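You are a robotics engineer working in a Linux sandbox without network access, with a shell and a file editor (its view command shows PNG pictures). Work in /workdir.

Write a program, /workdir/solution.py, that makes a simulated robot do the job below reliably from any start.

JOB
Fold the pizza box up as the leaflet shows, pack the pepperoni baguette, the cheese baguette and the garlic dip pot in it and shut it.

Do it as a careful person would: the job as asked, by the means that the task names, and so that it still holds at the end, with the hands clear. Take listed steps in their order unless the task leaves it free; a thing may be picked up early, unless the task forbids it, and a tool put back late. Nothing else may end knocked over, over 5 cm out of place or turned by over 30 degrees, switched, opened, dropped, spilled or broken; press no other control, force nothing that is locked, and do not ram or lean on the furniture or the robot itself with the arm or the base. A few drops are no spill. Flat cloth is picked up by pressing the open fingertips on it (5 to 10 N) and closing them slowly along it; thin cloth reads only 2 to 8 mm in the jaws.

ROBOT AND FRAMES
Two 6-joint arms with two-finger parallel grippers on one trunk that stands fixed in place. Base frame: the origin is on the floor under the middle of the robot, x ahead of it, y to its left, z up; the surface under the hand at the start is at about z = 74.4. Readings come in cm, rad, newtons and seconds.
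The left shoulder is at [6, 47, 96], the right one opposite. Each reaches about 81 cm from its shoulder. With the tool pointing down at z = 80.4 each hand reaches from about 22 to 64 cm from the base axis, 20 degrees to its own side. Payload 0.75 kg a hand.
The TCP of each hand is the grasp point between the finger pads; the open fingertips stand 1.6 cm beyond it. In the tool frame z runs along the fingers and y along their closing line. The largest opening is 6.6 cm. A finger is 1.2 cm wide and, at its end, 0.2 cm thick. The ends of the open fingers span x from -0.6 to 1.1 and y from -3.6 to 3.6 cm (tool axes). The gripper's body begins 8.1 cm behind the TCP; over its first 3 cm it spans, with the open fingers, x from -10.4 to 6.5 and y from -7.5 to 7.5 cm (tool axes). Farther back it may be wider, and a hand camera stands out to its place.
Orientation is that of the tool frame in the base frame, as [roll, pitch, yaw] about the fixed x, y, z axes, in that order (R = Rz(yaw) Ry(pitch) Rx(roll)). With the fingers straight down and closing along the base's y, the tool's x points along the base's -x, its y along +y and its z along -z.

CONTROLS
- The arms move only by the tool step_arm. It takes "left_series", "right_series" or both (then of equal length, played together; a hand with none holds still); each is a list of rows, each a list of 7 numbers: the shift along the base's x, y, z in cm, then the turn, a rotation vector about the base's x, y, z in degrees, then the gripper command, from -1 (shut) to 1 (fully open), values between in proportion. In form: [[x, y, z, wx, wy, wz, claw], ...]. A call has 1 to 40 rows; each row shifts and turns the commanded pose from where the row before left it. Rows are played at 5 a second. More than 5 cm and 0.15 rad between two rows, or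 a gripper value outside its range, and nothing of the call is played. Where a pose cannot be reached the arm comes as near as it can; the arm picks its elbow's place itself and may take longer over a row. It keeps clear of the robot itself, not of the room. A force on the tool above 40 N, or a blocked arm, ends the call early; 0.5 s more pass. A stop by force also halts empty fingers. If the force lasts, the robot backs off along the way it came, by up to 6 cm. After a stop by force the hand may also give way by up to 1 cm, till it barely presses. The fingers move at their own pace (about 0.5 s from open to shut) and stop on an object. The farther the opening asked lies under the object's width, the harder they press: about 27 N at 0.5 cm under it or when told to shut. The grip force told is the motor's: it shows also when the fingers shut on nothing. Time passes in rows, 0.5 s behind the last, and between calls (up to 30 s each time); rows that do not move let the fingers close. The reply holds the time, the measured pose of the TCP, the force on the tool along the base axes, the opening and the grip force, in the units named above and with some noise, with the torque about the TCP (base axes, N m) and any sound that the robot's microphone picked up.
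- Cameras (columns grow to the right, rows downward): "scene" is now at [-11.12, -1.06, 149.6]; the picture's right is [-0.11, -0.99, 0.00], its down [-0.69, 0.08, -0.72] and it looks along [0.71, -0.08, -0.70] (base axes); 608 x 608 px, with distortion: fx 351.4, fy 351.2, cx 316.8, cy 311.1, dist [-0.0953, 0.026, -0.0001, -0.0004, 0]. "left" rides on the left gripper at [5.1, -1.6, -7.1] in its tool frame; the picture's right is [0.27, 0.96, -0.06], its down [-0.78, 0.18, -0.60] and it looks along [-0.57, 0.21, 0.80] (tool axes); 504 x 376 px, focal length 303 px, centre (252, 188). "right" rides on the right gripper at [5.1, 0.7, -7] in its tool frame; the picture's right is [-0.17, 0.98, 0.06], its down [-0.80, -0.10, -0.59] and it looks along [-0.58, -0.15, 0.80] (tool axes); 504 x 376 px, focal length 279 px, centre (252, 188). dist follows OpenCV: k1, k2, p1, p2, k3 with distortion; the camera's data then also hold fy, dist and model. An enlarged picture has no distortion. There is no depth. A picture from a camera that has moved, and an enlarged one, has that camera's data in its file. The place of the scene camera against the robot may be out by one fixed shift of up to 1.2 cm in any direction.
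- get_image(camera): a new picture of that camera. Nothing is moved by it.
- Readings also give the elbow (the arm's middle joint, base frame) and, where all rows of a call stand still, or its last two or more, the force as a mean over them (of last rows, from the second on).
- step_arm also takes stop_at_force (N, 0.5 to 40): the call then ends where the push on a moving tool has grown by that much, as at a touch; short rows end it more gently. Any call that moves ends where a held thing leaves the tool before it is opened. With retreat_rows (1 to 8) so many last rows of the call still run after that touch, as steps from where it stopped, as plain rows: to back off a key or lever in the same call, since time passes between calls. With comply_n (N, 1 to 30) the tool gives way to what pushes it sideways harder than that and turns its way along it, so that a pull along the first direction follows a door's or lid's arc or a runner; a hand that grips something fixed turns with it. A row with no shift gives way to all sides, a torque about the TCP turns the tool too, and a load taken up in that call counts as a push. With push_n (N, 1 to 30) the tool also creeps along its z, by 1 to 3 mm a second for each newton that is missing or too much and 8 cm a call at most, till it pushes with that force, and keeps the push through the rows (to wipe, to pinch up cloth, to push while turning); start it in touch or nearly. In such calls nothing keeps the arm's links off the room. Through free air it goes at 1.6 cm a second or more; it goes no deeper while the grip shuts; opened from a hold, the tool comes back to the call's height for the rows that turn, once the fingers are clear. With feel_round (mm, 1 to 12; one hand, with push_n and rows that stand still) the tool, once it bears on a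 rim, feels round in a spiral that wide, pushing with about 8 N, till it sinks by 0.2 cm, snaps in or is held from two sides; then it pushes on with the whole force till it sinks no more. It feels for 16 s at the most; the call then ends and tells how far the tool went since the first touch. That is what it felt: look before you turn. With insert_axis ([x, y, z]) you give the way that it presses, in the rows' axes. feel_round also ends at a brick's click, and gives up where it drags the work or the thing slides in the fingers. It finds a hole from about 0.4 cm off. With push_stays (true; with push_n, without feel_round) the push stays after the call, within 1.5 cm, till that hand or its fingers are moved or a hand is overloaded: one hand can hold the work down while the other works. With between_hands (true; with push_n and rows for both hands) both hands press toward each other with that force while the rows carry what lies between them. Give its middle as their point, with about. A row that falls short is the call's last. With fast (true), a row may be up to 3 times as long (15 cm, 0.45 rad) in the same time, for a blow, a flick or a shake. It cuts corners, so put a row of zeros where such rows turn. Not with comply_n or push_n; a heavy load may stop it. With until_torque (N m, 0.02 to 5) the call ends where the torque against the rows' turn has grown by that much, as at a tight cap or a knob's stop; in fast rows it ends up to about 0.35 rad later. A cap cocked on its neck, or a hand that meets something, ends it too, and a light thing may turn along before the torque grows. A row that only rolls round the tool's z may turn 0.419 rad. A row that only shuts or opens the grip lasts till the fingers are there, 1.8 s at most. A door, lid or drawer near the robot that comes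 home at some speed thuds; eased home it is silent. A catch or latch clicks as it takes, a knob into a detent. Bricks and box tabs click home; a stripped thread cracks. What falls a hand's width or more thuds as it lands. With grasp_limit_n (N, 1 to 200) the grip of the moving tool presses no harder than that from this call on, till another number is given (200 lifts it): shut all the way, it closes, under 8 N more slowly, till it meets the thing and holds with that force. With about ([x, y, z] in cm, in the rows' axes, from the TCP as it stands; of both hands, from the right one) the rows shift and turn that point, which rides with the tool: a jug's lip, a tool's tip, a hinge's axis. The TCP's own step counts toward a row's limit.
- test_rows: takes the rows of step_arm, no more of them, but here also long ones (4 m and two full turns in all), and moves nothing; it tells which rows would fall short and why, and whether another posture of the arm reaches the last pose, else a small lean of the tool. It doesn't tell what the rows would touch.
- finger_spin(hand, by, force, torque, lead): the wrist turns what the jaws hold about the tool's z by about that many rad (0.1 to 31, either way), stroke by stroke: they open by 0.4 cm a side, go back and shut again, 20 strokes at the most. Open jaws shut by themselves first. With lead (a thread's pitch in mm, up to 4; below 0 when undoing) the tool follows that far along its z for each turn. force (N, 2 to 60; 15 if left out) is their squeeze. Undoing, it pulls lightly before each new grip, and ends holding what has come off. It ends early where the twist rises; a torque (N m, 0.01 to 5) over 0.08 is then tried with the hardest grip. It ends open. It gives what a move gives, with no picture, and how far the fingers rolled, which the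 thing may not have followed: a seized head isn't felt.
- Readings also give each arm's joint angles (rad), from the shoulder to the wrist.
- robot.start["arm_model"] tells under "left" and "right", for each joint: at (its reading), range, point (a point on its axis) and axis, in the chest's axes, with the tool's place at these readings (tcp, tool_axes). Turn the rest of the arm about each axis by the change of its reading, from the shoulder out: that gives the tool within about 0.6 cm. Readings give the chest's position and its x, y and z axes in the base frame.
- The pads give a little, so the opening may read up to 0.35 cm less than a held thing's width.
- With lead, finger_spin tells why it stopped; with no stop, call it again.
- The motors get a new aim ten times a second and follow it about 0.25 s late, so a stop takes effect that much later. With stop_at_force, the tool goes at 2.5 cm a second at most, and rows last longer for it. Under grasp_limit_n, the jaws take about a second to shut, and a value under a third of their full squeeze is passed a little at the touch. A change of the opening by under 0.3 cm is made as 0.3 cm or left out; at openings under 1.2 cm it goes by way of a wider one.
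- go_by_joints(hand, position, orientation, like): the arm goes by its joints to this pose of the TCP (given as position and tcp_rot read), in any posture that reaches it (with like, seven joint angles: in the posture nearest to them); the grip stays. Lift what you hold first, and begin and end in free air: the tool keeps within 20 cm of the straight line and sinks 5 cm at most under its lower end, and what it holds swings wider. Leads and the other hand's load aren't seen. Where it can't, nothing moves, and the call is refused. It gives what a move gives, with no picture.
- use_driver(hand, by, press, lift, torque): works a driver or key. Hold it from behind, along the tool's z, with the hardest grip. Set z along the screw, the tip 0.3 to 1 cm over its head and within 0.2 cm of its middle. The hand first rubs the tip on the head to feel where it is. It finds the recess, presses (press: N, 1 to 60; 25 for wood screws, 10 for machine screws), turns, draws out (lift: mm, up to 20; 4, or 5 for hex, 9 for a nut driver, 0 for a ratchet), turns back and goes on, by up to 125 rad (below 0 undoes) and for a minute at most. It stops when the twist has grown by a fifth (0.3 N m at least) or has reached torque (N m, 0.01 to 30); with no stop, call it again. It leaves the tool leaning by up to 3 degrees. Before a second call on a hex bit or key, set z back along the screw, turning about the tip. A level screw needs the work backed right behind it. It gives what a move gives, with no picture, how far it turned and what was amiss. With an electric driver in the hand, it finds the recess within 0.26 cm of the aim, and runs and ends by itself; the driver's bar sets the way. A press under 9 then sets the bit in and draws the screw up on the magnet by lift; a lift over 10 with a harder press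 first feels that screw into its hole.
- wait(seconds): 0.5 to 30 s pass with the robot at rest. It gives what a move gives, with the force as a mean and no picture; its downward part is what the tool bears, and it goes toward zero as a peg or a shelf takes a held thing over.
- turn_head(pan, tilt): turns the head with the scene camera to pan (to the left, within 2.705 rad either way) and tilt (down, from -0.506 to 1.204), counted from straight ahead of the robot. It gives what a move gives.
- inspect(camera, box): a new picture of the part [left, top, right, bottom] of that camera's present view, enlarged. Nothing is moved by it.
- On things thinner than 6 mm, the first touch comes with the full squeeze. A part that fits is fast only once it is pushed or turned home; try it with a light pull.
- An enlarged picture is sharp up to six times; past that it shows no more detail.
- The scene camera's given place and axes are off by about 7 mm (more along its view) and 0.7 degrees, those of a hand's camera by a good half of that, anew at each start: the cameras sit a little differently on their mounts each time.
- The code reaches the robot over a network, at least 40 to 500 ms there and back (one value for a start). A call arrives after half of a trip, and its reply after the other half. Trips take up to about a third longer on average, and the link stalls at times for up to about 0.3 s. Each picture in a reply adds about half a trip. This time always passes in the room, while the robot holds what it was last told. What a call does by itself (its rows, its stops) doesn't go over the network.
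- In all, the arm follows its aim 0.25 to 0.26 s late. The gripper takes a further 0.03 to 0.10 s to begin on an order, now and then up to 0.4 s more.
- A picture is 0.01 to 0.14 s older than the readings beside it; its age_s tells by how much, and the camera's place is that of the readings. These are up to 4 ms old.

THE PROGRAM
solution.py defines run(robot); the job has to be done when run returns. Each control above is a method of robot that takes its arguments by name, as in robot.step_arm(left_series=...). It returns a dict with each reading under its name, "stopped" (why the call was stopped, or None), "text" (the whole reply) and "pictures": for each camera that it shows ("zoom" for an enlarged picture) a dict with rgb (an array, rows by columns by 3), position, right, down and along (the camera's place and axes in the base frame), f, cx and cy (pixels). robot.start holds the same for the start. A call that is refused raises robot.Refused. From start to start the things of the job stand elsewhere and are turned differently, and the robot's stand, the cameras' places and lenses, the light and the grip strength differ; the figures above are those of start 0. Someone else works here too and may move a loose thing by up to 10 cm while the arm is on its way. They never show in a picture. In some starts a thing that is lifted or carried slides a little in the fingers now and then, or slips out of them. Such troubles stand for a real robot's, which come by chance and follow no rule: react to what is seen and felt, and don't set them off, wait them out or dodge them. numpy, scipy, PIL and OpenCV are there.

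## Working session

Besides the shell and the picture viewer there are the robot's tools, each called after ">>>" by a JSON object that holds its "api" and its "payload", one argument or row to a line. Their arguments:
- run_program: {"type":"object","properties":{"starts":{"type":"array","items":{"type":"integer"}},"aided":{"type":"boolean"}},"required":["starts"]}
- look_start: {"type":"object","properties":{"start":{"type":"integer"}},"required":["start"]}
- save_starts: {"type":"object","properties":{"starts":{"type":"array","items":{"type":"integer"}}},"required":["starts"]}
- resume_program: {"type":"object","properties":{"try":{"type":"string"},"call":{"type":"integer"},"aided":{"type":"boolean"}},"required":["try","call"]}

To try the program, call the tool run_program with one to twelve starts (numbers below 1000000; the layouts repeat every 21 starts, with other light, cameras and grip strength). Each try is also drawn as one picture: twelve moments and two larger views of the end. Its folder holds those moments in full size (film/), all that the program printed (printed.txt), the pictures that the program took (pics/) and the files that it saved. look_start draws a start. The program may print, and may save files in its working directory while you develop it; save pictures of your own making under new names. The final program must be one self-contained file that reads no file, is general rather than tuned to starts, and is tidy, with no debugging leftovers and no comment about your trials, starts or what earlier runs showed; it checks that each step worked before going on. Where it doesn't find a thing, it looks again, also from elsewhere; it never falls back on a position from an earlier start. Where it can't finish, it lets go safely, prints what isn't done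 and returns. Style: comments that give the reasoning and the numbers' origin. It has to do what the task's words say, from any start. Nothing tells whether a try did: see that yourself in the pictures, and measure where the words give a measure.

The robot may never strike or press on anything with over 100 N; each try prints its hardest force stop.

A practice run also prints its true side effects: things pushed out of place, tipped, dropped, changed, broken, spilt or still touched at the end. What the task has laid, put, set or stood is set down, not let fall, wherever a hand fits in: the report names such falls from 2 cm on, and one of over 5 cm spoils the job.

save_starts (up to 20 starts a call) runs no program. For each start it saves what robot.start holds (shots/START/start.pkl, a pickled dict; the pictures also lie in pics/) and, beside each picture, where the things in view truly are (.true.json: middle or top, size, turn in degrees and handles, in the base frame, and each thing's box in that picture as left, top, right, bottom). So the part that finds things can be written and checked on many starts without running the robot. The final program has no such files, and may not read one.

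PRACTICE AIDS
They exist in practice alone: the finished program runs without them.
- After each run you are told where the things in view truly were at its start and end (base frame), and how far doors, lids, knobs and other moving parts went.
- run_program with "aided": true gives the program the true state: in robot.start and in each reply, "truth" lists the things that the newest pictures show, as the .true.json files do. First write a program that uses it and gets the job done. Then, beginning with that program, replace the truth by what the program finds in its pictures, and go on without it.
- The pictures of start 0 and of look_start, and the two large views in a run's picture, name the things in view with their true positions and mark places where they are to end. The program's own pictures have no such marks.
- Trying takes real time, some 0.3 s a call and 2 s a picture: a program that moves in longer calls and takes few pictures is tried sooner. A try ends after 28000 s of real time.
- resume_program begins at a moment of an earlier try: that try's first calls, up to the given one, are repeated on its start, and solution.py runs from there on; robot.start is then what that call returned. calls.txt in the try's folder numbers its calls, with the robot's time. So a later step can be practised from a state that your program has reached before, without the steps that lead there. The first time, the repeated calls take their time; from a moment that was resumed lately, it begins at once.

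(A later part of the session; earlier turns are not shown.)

```bash
cd /workdir && cat src/a_arm.py
```

```text
import copy

import cv2
import numpy as np
from scipy.optimize import least_squares
from scipy.spatial.transform import Rotation

HANDS = ("left", "right")
X, Y, Z = np.eye(3)


class Failed(Exception):
    """A step of the job could not be done."""


def rot(vector):
    """Matrix of a rotation vector (rad)."""
    return cv2.Rodrigues(np.asarray(vector, float))[0]


def turn(axis, degrees):
    return rot(np.radians(degrees) * np.asarray(axis, float))


def rotvec(matrix):
    return Rotation.from_matrix(matrix).as_rotvec()


def unit(vector):
    return np.asarray(vector, float) / np.linalg.norm(vector)


# ------------------------------------------------------------------ the arms

# Lengths (cm) and the upper arm's crank (rad), from robot.start["arm_model"].
SHOULDER = {"left": np.array([6.0, 47.0, 96.0]), "right": np.array([6.0, -47.0, 96.0])}
UPPER_ARM, CRANK, FOREARM, HAND = 30.585, 0.196, 30.0, 19.97
LOWER_LIMIT = np.array([-3.05, -1.81, 0.03, -3.05, -1.83, -3.05])
UPPER_LIMIT = np.array([3.05, 1.22, 3.10, 3.05, 2.19, 3.05])
# All poses below are those of the point midway between the fingertips. This is
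# its place in the tool frame, as the hand cameras see the fingers' ends.
TIP = np.array([0.2, 0.0, 1.52])
OPEN = 6.6
# The soft joints' stiffness (N m/rad), from the lag between command and reading.
STIFFNESS = np.array([65.0, 180.0, 182.0, 24.0, 78.0, 10.0])


def friction_limits(q):
    """Motor torques (N m) that turn the joints back and on; the shoulder's grow with its load."""
    load = max(np.sin(q[1] + CRANK), 0)
    return (-np.array([0.2, 1.63 + 2.65 * load, 1.4, 0.09, 0.3, 0.04]),
            np.array([0.2, 0.82 + 1.3 * load, 1.2, 0.09, 0.3, 0.04]))


def forward(hand, q):
    """TCP, tool axes and Jacobian (per metre) at the joint angles q."""
    waist = rot(q[0] * Z)
    elbow = SHOULDER[hand] + waist @ rot((q[1] + CRANK) * Y)[:, 2] * UPPER_ARM
    fore = waist @ rot((q[1] + q[2]) * Y)
    wrist = elbow + fore[:, 2] * FOREARM
    rolled = fore @ rot(q[3] * Z)
    axes = rolled @ rot(q[4] * Y) @ rot(q[5] * Z)
    tcp = wrist + axes[:, 2] * HAND
    joint_axes = np.array([Z, waist[:, 1], waist[:, 1], fore[:, 2], rolled[:, 1], axes[:, 2]])
    levers = tcp - np.array([SHOULDER[hand], SHOULDER[hand], elbow, wrist, wrist, wrist])
    return tcp, axes, np.vstack([np.cross(joint_axes, levers / 100).T, joint_axes.T])


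def inverse(hand, tcp, axes):
    """Joint angles with the elbow up; beyond its reach the arm comes out straight."""
    wrist = tcp - axes[:, 2] * HAND - SHOULDER[hand]
    cosine = (wrist @ wrist - UPPER_ARM ** 2 - FOREARM ** 2) / (2 * UPPER_ARM * FOREARM)
    bend = np.arccos(np.clip(cosine, -1, 1))
    waist = np.arctan2(wrist[1], wrist[0])
    upper = np.arctan2(np.hypot(*wrist[:2]), wrist[2]) - np.arctan2(
        FOREARM * np.sin(bend), UPPER_ARM + FOREARM * np.cos(bend))
    m = (rot(waist * Z) @ rot((upper + bend) * Y)).T @ axes
    return np.array([waist, upper - CRANK, bend + CRANK, np.arctan2(m[1, 2], m[0, 2]),
                     np.arccos(np.clip(m[2, 2], -1, 1)), np.arctan2(m[2, 1], -m[2, 0])])


class Arm:
    """One arm: where its fingertips truly are, and the rows that take them along a path."""

    def __init__(self, name):
        self.name = name
        self.offsets = np.zeros(6)      # true joint angles less the read ones
        self.shift = np.zeros(3)        # true place of the arm less the read one
        self.mount = np.zeros(6)        # shift and turn of the camera on its bracket
        self.width = OPEN               # the opening last asked for
        self.push = np.zeros(3)         # the force last asked for
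        self.friction = np.zeros(6)
        self.aim = self.command = None

    def read(self, reply):
        self.tcp = np.array(reply[self.name + "_position"])
        self.axes = Rotation.from_euler("xyz", reply[self.name + "_tcp_rot"]).as_matrix()
        self.q = inverse(self.name, self.tcp, self.axes)
        self.opening = reply[self.name + "_grip_width"]
        self.force = np.array(reply[self.name + "_contact_force"])
        # The force reading is the torque of the first three motors carried to
        # the wrist, the torque reading that of the last three.
        jacobian = forward(self.name, self.q)[2]
        at_wrist = jacobian[:3, :3].T - np.cross(jacobian[3:, :3].T, self.axes[:, 2] * HAND / 100)
        self.torque = -np.r_[at_wrist @ self.force, jacobian[3:, 3:].T @ reply[self.name + "_ft_torque"]]

    def pose(self):
        """True place of the fingertips' middle, and the true tool axes."""
        tcp, axes, _ = forward(self.name, self.q + self.offsets)
        return tcp + self.shift + axes @ TIP, axes

    def joints(self, tip, axes):
        """The readings at which the fingertips truly have this pose."""
        return inverse(self.name, tip - axes @ TIP - self.shift, axes) - self.offsets

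    def command_for(self, q, torque):
        """The pose to command so that the joints rest at q while they exert this torque."""
        return forward(self.name, q + torque / STIFFNESS)[:2]

    def carry_on(self):
        """Plan on from the measured pose, keeping up whatever force holds the hand there."""
        self.aim = self.pose()
        self.command = self.command_for(self.q, self.friction + forward(self.name, self.q)[2][:3].T @ self.push)

    def relax(self):
        """Plan on from the measured pose, and let the next row take the force off."""
        self.aim = self.pose()
        torque = np.r_[self.torque[:3], self.friction[3:]]
        # The waist has next to no friction: what it reads unloaded is noise (0.3 N m).
        torque[0] *= abs(torque[0]) > 0.8
        self.command = self.command_for(self.q, torque)
        self.friction = np.clip(torque, *friction_limits(self.q))
        self.push = np.zeros(3)

    def rows(self, samples):
        """Rows for step_arm. Each joint is led by its friction and by the force asked for."""
        rows, before = [], self.joints(*self.aim)
        for tip, axes, width, push in samples:
            q = self.joints(tip, axes)
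            # A joint that has to move 2 mrad (1 mm at the hand) gets the whole lead.
            low, high = friction_limits(q)
            self.friction = np.clip(self.friction + (q - before) / 0.002 * (high - low), low, high)
            command = self.command_for(q, self.friction + forward(self.name, q)[2][:3].T @ push)
            row = np.r_[command[0] - self.command[0], np.degrees(rotvec(command[1] @ self.command[1].T))]
            # step_arm takes 5 cm and 8.6 degrees to a row.
            parts = int(np.ceil(max(np.linalg.norm(row[:3]) / 4.9, np.linalg.norm(row[3:]) / 8.5, 1)))
            rows += [[*(row / parts).tolist(), float(np.clip(2 * width / OPEN - 1, -1, 1))]] * parts
            self.aim, self.command, self.width, self.push, before = (tip, axes), command, width, push, q
        return rows


class Path:
    """The way of one hand, one sample to a row: fingertips, axes, opening, force exerted."""

    def __init__(self, arm):
        self.arm = arm
        self.tip, self.axes = arm.aim
        self.width, self.push = arm.width, arm.push
        self.samples = []

    def to(self, tip=None, axes=None, width=None, push=None, step=2.5, rows=1):
        """Go straight on, by at most `step` cm and 0.12 rad a row."""
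        tip = self.tip if tip is None else np.asarray(tip, float)
        axes = self.axes if axes is None else axes
        width = self.width if width is None else width
        push = self.push if push is None else np.asarray(push, float)
        spin = rotvec(axes @ self.axes.T)
        count = int(np.ceil(max(rows, np.linalg.norm(tip - self.tip) / step, np.linalg.norm(spin) / 0.12)))
        for t in np.arange(1, count + 1) / count:
            self.samples.append((self.tip + t * (tip - self.tip), rot(t * spin) @ self.axes,
                                 self.width + t * (width - self.width), self.push + t * (push - self.push)))
        self.tip, self.axes, self.width, self.push = tip, axes, width, push
        return self

    def swing(self, tip, axes, width=None):
        """Go straight on in free air, rolling the wrist the way that stays within its range."""
        first, last = self.arm.joints(self.tip, self.axes), self.arm.joints(tip, axes)
        roll = last[5] - first[5]
        start, start_axes = self.tip, self.axes
        lean = rotvec(axes @ rot(-roll * Z) @ start_axes.T)
        count = int(np.ceil(max(1, np.linalg.norm(tip - start) / 3, (abs(roll) + np.linalg.norm(lean)) / 0.118)))
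        for t in np.arange(1, count + 1) / count:
            self.to(start + t * (tip - start), rot(t * lean) @ start_axes @ rot(t * roll * Z), width, step=3.1)
        return self
```

```bash
cd /workdir && cat dev/lib1.py dev/lib2.py dev/e22.py
```

```text
import pickle,sys
sys.path.insert(0,'/workdir/dev')
np.set_printoptions(precision=2,suppress=True,linewidth=200)
def tool(zdir,ydir):
    z=unit(zdir); y=np.array(ydir,float); y=unit(y-z*(y@z)); return np.array([np.cross(y,z),y,z]).T
SHORT={'left side':'sL','right side':'sR','left front ear':'feL','right front ear':'feR','left back ear':'beL','right back ear':'beR','front wall':'fw','wall top':'top','inner wall':'in','back wall':'bw','lid':'lid','left lid wing':'wL','right lid wing':'wR','lid flap':'flap'}
class B:
    def __init__(s,robot,start,z0):
        s.r=robot; s.a={h:Arm(h) for h in HANDS}; C=pickle.load(open('/workdir/dev/cal.pkl','rb')); s.log=[]; s.T={}; s.z0=z0; s.cam=None
        for h,a in s.a.items(): x=C[start,h]; a.offsets=x[15:21]+x[:6]*[0,0,0,0,0,1]; a.shift=x[12:15]
        s.take(robot.start); s.L,s.R=s.a['left'],s.a['right']
        for a in s.a.values(): a.relax(); a.width=a.opening
    def take(s,r):
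        if 'left_position' in r:
            for a in s.a.values(): a.read(r)
            s.time=r['time']
        s.fresh=[]
        for t in r.get('truth') or []: n=t['name'].replace('pizza box ',''); n=SHORT.get(n,n); s.T[n]=t; s.fresh.append(n)
        for k in r:
            if 'reach' in k or 'sound' in k or 'heard' in k or 'short' in k: print('  !',k,r[k])
        return r
    def play(s,*paths,**k):
        n=max(len(p.samples) for p in paths)
        for p in paths: p.samples+=[p.samples[-1]]*(n-len(p.samples))
        for i in range(0,n,40):
            r=s.take(s.r.step_arm(**{p.arm.name+'_series':p.arm.rows(p.samples[i:i+40]) for p in paths},**k))
            bad=r['stopped'] or next((k for k in r if 'out of reach' in k),None)
            for p in paths:
                a=p.arm; s.log.append((a.name,inverse(a.name,*a.command),a.q,a.torque,bool(bad),{k:v for k,v in r.items() if k.startswith(a.name)}))
            pickle.dump(s.log,open('jl.pkl','wb')); s.last=r
            if bad:
                print('STOP',bad[:150])
                for p in paths: p.arm.relax()
                break
    def look(s): s.cam=s.take(s.r.get_image(camera='scene'))['pictures']['scene']
    def hand(s,a): s.take(s.r.get_image(camera=a.name))
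    def frame(s):
        t=s.T['pizza box']; s.Rb=turn(Z,t['yaw']); s.pb=np.array([*t['centre'][:2],s.z0])
    def W(s,*p): return s.pb+s.Rb@np.array(p,float).ravel()
    def loc(s,p): return s.Rb.T@(p-s.pb)
    def ang(s,*names):
        T=s.T; t=T['pizza box']
        return f"box {t['centre']} {t['yaw']:.0f} t{t['tilt']} "+' '.join(f"{n}={T[n]['now']:.1f}{'' if n in s.fresh else '?'}" for n in (names or SHORT.values()) if n in T)
    def rep(s,a,tag,*names):
        p,R=a.pose(); print(tag,s.loc(p),'e',s.Rb.T@(p-a.aim[0]),'F',(s.Rb.T@a.force).round(0),'w',a.opening,s.ang(*names))
    def zoom(s,P,half=30):
        c=s.cam or s.r.start['pictures']['scene']
        q=np.array([c['right'],c['down'],c['along']])@(np.array(P)-c['position']); x=q[:2]/q[2]; r2=x@x
        x=x*(1-0.095*r2+0.026*r2*r2); u,v=c['f']*x+[c['cx'],c['cy']]
        u=np.clip(u,half,608-half);v=np.clip(v,half,608-half)
        s.take(s.r.inspect(camera='scene',box=[int(u-half),int(v-half),int(u+half),int(v+half)]))
    def travel(s,a,tip,axes,width=None,high=9):
        a.relax(); p=Path(a); z=max(s.z0+high,tip[2])
        if p.tip[2]<s.z0+high: p.to([*p.tip[:2],s.z0+high])
        s.play(p.swing(np.array([*tip[:2],z]),axes,width)); a.carry_on()
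        if z>tip[2]: s.play(Path(a).to(tip,axes,step=1.5)); a.carry_on()
    def park(s,a):
        sg=1 if a.name=='left' else -1
        s.travel(a,np.array([30,sg*48,s.z0+22.]),np.diag([-1.,1,-1]))
    def reaim(s,a):
        a.aim=(a.pose()[0],a.aim[1])
    def press(s,a,tip,f):
        s.play(Path(a).to(tip+.1*Z,step=.5).to(push=-6*Z,rows=2)); s.reaim(a); s.play(Path(a).to(push=-f*Z,rows=2))
    def follow(s,a,poses,rep=None,tol=.6):
        for w in poses:
            for k in range(3):
                a.carry_on(); s.play(Path(a).to(*w,step=.6))
                if rep: rep(s.loc(w[0]))
                if np.linalg.norm(a.pose()[0]-w[0])<tol or s.last['stopped']: break
    def lift(s,a,h=2,width=None):
        s.reaim(a); s.play(Path(a).to(rows=1).to(push=0*Z,rows=2,width=width).to(a.aim[0]+h*Z,step=1.5))
def pivot(p,point,axis,deg,step=4,**k):
    n=int(np.ceil(abs(deg)/step)); t0,A0=p.tip,p.axes
    for i in range(1,n+1):
        Q=turn(axis,deg*i/n); p.to(point+Q@(t0-point),Q@A0,**k)
    return p
def raise_ear(b,R,s,g=8,top=36):
    n='R' if s>0 else 'L'; b.frame(); ex,ey=b.Rb[:,0],b.Rb[:,1]
    def tq(): return b.last['right_ft_torque']@ex
    def rep(t):
        p,A=R.pose(); T=b.T['fe'+n]; q=turn(X,T['now'])@b.Rb.T@(p-A[:,1]*R.opening/2-T['pivot'])
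        print(t,'in',b.loc(p+A[:,1]*R.opening/2)[1:],'out',q[1:],'F',(b.Rb.T@R.force).round(0),'%.2f'%tq(),R.opening,b.last['right_gripper_force'],b.T['fe'+n]['now'])
    A=b.Rb@turn(X,6)@tool(-Z,Y); at=lambda y,z:b.W(s*12.2,y,z)+A[:,1]*3.3
    b.travel(R,at(-17,2),A,high=7,width=6.6)
    b.play(Path(R).to(at(-17,.1),step=.5).to(push=-4*Z,rows=2)); b.reaim(R); z=b.loc(R.aim[0]-A[:,1]*3.3)[2]
    b.play(Path(R).to(at(-15.9,z+.05),push=0*Z,step=.4)); rep('slid')
    b.reaim(R); b.play(Path(R).to(push=-14*Z,rows=2)); t0=tq(); rep('pressed')
    for i in range(12):
        b.play(pivot(Path(R),R.aim[0]-R.aim[1][:,1]*3.3,ex,-.7)); rep(i)
        if abs(tq()-t0)>.75: break
    b.play(Path(R).to(width=0).to(rows=3),grasp_limit_n=g); rep('grip')
    P=R.aim[0]+R.aim[1][:,1]*R.opening/2
    for d in (6,10,10,top-26):
        b.play(pivot(Path(R),P,ex,-d,step=3)); rep(d)
        if R.opening<4: break
    b.play(pivot(Path(R),P,ex,12,step=4)); rep('back')
    b.play(Path(R).to(width=6.6,rows=1),grasp_limit_n=200); b.reaim(R)
    b.play(Path(R).to(push=0*Z,rows=2).to(R.aim[0]-R.aim[1][:,2]*3,step=1)); rep('off')
PAN={'sL':((-10.17,-3),(-1,0),4.8),'sR':((10.17,-6),(1,0),4.8),'wL':((-9.7,27),(-1,0),4.0),'wR':((9.7,30),(1,0),4.0),'flap':((0,35.74),(0,1),4.0)}
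def edge_lift(b,R,n,g=16,f=18,top=36,verbose=True):
    b.frame(); c,o,Lw=PAN[n]; c=b.W(*c,0); o=b.Rb@[*o,0]; ax=np.cross(o,Z)
    cand=[tool(-Z,s*o) for s in (1,-1)]; A=min(cand,key=lambda A:abs(R.joints(c,A)[5])); sg=np.sign(A[:,1]@o)
    def tq(): return b.last[R.name+'_ft_torque']@ax
    def rep(t):
        p,A=R.pose(); T=b.T[n]; q=turn(ax,-T['now'])@(p+sg*A[:,1]*R.opening/2-T['pivot']); i=p-sg*A[:,1]*R.opening/2-T['pivot']
        if verbose: print(n,t,'in %.2f %.2f out %.2f %.2f'%(i@o,i[2],q@o,q[2]),'F %.0f %.0f %.0f'%(R.force@o,R.force@ax,R.force[2]),'%.1f'%tq(),R.opening,b.last[R.name+'_gripper_force'],T['now'])
    A=turn(ax,-6)@A; at=lambda d,z:c+d*o+z*Z-sg*A[:,1]*3.3
    b.travel(R,at(Lw+.6,2),A,high=7,width=6.6)
    b.play(Path(R).to(at(Lw+.6,.1),step=.5).to(push=-4*Z,rows=2)); b.reaim(R)
    b.play(Path(R).to(push=-f*Z,rows=2)); t0=None
    for i in range(12):
        b.play(pivot(Path(R),R.aim[0]+sg*R.aim[1][:,1]*3.3,ax,.7))
        if t0 is None: t0=tq()
        if abs(tq()-t0)>.6: break
    b.play(Path(R).to(width=0).to(rows=3),grasp_limit_n=g); rep('grip'); b.reaim(R)
    P=R.aim[0]-sg*R.aim[1][:,1]*R.opening/2
    for d in (8,8,10,top-26):
        w=R.opening
        b.play(pivot(Path(R),P,ax,d,step=2.5,push=-f*Z+2*o)); rep(d)
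        if R.opening<Lw-.8: break
    b.play(pivot(Path(R),P,ax,-12,step=4))
    b.play(Path(R).to(width=6.6,rows=1),grasp_limit_n=200); b.reaim(R)
    b.play(Path(R).to(push=0*Z,rows=2).to(R.aim[0]-R.aim[1][:,2]*3,step=1)); print(n,'rest',b.T[n]['now'])
def ear_trick(b,R,s,g=8,top=36):
    n='R' if s>0 else 'L'; b.frame(); ex,ey=b.Rb[:,0],b.Rb[:,1]
    def tq(): return b.last['right_ft_torque']@ex
    def rep(t):
        p,A=R.pose(); T=b.T['fe'+n]; q=turn(X,T['now'])@b.Rb.T@(p-A[:,1]*R.opening/2-T['pivot'])
        print(t,'in',b.loc(p+A[:,1]*R.opening/2)[1:],'out',q[1:],'F',(b.Rb.T@R.force).round(0),'%.2f'%tq(),R.opening,b.last['right_gripper_force'],b.T['fe'+n]['now'])
    A=b.Rb@turn(X,6)@tool(-Z,Y); at=lambda y,z:b.W(s*12.1,y,z)+A[:,1]*3.3
    b.travel(R,at(-16.75,2),A,high=7,width=6.6)
    b.play(Path(R).to(at(-16.75,.1),step=.5).to(push=-4*Z,rows=2)); b.reaim(R)
    b.play(Path(R).to(push=-14*Z,rows=2)); t0=None
    for i in range(12):
        b.play(pivot(Path(R),R.aim[0]-R.aim[1][:,1]*3.3,ex,-.7))
        if t0 is None: t0=tq()
        if abs(tq()-t0)>.6: break
    b.play(Path(R).to(width=0).to(rows=3),grasp_limit_n=g); rep('grip%d'%i)
    P=R.aim[0]+R.aim[1][:,1]*R.opening/2
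    b.play(pivot(Path(R),P,ex,-top,step=3)); rep('up'); ok=R.opening>4.5
    b.play(pivot(Path(R),P,ex,15,step=5))
    b.play(Path(R).to(width=6.6,rows=1),grasp_limit_n=200); b.reaim(R)
    b.play(Path(R).to(push=0*Z,rows=2).to(R.aim[0]-R.aim[1][:,2]*3,step=1)); print('rest',b.T['fe'+n]['now'])
    return ok
def pinch_ear(b,R,s,e=50):
    n='R' if s>0 else 'L'; b.frame(); ex,ey=b.Rb.T[:2]
    def pose(a,d):
        A=b.Rb@turn(X,90-a)@tool(-Z,Y); return b.W(s*12.2,-10.33,.15)-A[:,2]*d,A
    def rep(t): print(t,(b.Rb.T@R.force).round(0),R.opening,b.ang('fe'+n,'s'+n))
    A=pose(45,0)[1]; at=lambda y,z:b.W(s*12.2,y,z)+A[:,1]*2.5
    b.travel(R,at(-17.3,1.2),A,width=5)
    b.follow(R,[(at(-16.8,.55),A),(at(-15.4,.55),A),(at(-14.3,1.2),A)],tol=.25); rep('under')
    b.play(Path(R).to(*pose(48,3),width=1.5,rows=5).to(*pose(e,1.5),rows=4).to(width=0,rows=3)); rep('pinch')
def press_at(b,a,x,y,A,f=15,w=0):
    b.frame(); b.travel(a,b.W(x,y,2),b.Rb@A,width=w,high=11); b.press(a,b.W(x,y,.5),f); b.rep(a,'press','sL')
def pinch_wall(b,a,s,y,lean=25,flip=1):
    b.frame(); sg=1 if a.name=='left' else -1; A=b.Rb@turn(X,-sg*lean)@tool(-Z,sg*flip*X)
    b.travel(a,b.W(s*10.4,y,7),A,width=4,high=11); b.follow(a,[(b.W(s*10.3,y,2),A)]); b.play(Path(a).to(width=0,rows=3)); b.rep(a,'wall','sL','sR'); a.carry_on()
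def hinge_up(b,a,presser,point,axis,deg,names,share=1.,wait=5):
    P=b.W(*point,.15); ax=b.Rb@axis; t0,A0=a.aim
    def at(d): return P+turn(ax,d)@(t0-P),turn(ax,d*share)@A0
    p=Path(a)
    for d in np.linspace(0,deg,14)[1:]: p.to(*at(d))
    b.play(p.to(rows=wait*5)); b.rep(a,'up',*names); p=Path(a)
    for d in np.linspace(deg,deg/2,6)[1:]: p.to(*at(d))
    b.play(p); presser.relax(); b.play(Path(presser).to(rows=2).to(presser.aim[0]+(8 if deg>40 else 10)*Z)); p=Path(a)
    for d in np.linspace(deg/2,0.5,7)[1:]: p.to(*at(d))
    b.play(p); b.rep(a,'down',*names)
def let_go(b,a,back=6):
    b.play(Path(a).to(width=4,rows=2).to(a.aim[0]-a.aim[1][:,2]*back+2*Z))
def push_over(b,a,n,c,o,Lw,lean_dir,lean=20,top=140,hold=30):
    b.frame(); c=b.W(*c,.15); o=b.Rb@[*o,0]; d=b.Rb@lean_dir
    A=turn(np.cross(Z,d),lean)@tool(-Z,np.cross(d,Z)); sg=np.sign(A[:,1]@o)
    def tip(): p,A=a.pose(); q=p+sg*A[:,1]*a.opening/2-c; return q@o,q[2]
    def rep(t): print(t,(b.Rb.T@a.force).round(0),np.array(tip()),b.ang(n))
    def at(x,z,w=6.6): return c+(x-w/2)*o+z*Z,A,w
    b.travel(a,*at(Lw+.8,1.3),high=11)
    b.follow(a,[at(Lw-.2,.65)],tol=.25); a.carry_on(); rep('at')
    p=Path(a).to(push=-5*o)
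    for t in np.radians([27,34,41,48,56]): p.to(*at(Lw*np.cos(t),Lw*np.sin(t)-1.05))
    r=Lw-.9
    b.play(p.to(*at(0,r-.3,4),push=-6*o,step=.5)); rep('pushed')
    for i in range(6):
        x,z=tip(); t=min(np.degrees(np.arctan2(z,x))+20,top-2); a.carry_on()
        f=-7*np.sin(np.radians(t))*o
        b.play(Path(a).to(*at(r*np.cos(np.radians(t)),r*np.sin(np.radians(t)),3),push=f,rows=3)); rep(round(t))
        x,z=tip()
        if np.degrees(np.arctan2(z,x))>top-8 or b.last['stopped']: break
    if hold: b.take(b.r.wait(seconds=hold))
    a.relax(); p=Path(a)
    for t in np.radians([115,90,70]): p.to(*at(r*np.cos(t),r*np.sin(t),4),step=1)
    b.play(p.to(p.tip+4*Z)); rep('off')
def hold(b,a,x,y,f=16,lean=40):
    b.frame(); sg=1 if a.name=='left' else -1
    b.travel(a,b.W(x,y,2),b.Rb@turn(X,-sg*lean)@tool(-Z,sg*X),width=5,high=11); b.press(a,b.W(x,y,.5),f); b.rep(a,'hold','sL')
def release(b,a):
    a.relax(); b.play(Path(a).to(rows=2).to(a.aim[0]+9*Z))
def fold_ear(b,a,s,e,lean=20,hold=0):
    n=('fe' if e<0 else 'be')+('R' if s>0 else 'L'); sn='s'+n[2]; b.frame()
    def rep(t): print(t,(b.Rb.T@a.force).round(0),b.Rb.T@(a.pose()[0]-a.aim[0]),a.opening,b.ang(n,sn))
    A=b.Rb@turn(X,-e*lean)@tool(-Z,e*X)
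    def at(u,v,w=6.6,z=2.6): return b.W(s*(10.17-u+w/2),e*(10.33-v),z),A,w
    b.travel(a,*at(-2.6,-3.2,z=7)); b.follow(a,[at(-2.6,-3.2)]); a.carry_on()
    p=Path(a)
    for u,v in ((1,-3.2),(2.6,-1.5),(3.2,.5)): p.to(*at(u,v),step=.8)
    b.play(p); rep('half'); a.carry_on(); p=Path(a)
    for u,v in ((2.8,2.5),(1.5,3.6)): p.to(*at(u,v,2*u),step=.8)
    b.play(p.to(*at(0,3.8,0),rows=3).to(rows=2+5*hold)); rep('squeezed'); a.relax()
    b.play(Path(a).to(width=2.5,rows=2).to(a.aim[0]+5*Z)); rep('off')
def run(robot):
    b=B(robot,0,74.38); b.frame(); L,R=b.L,b.R
    b.park(L); b.park(R); b.look()
    ear_trick(b,R,1)
    press_at(b,L,-11.7,3,turn(X,-25)@tool(-Z,X))
    pinch_ear(b,R,1); hinge_up(b,R,L,(-10.17,0),-Y,50,('sL','sR','feR'),share=.8); let_go(b,R)
    hold(b,L,0,4)
    push_over(b,R,'sL',(-10.17,-5),(-1,0),4.8,-Y)
    release(b,L)
    press_at(b,R,12.2,-14.5,turn(X,25)@tool(-Z,-X),f=6); b.take(robot.wait(seconds=15)); release(b,R)
    press_at(b,R,11.7,-6,turn(X,20)@tool(-Z,-X)); print(b.ang('feR'))
    pinch_wall(b,L,-1,7,lean=40); hinge_up(b,L,R,(10.17,0),Y,50,('sL','sR'),share=.6); let_go(b,L)
    hold(b,L,0,4)
    push_over(b,R,'sR',(10.17,-6),(1,0),4.8,-Y)
    for s in (-1,1): fold_ear(b,R,s,-1)
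    release(b,L); b.park(L); hold(b,R,0,-3)
    for s in (-1,1): fold_ear(b,L,s,1,lean=20 if s<0 else 40)
    release(b,R); b.park(R); b.park(L); b.look(); print(b.ang()); b.zoom(b.pb,90); b.look()
```

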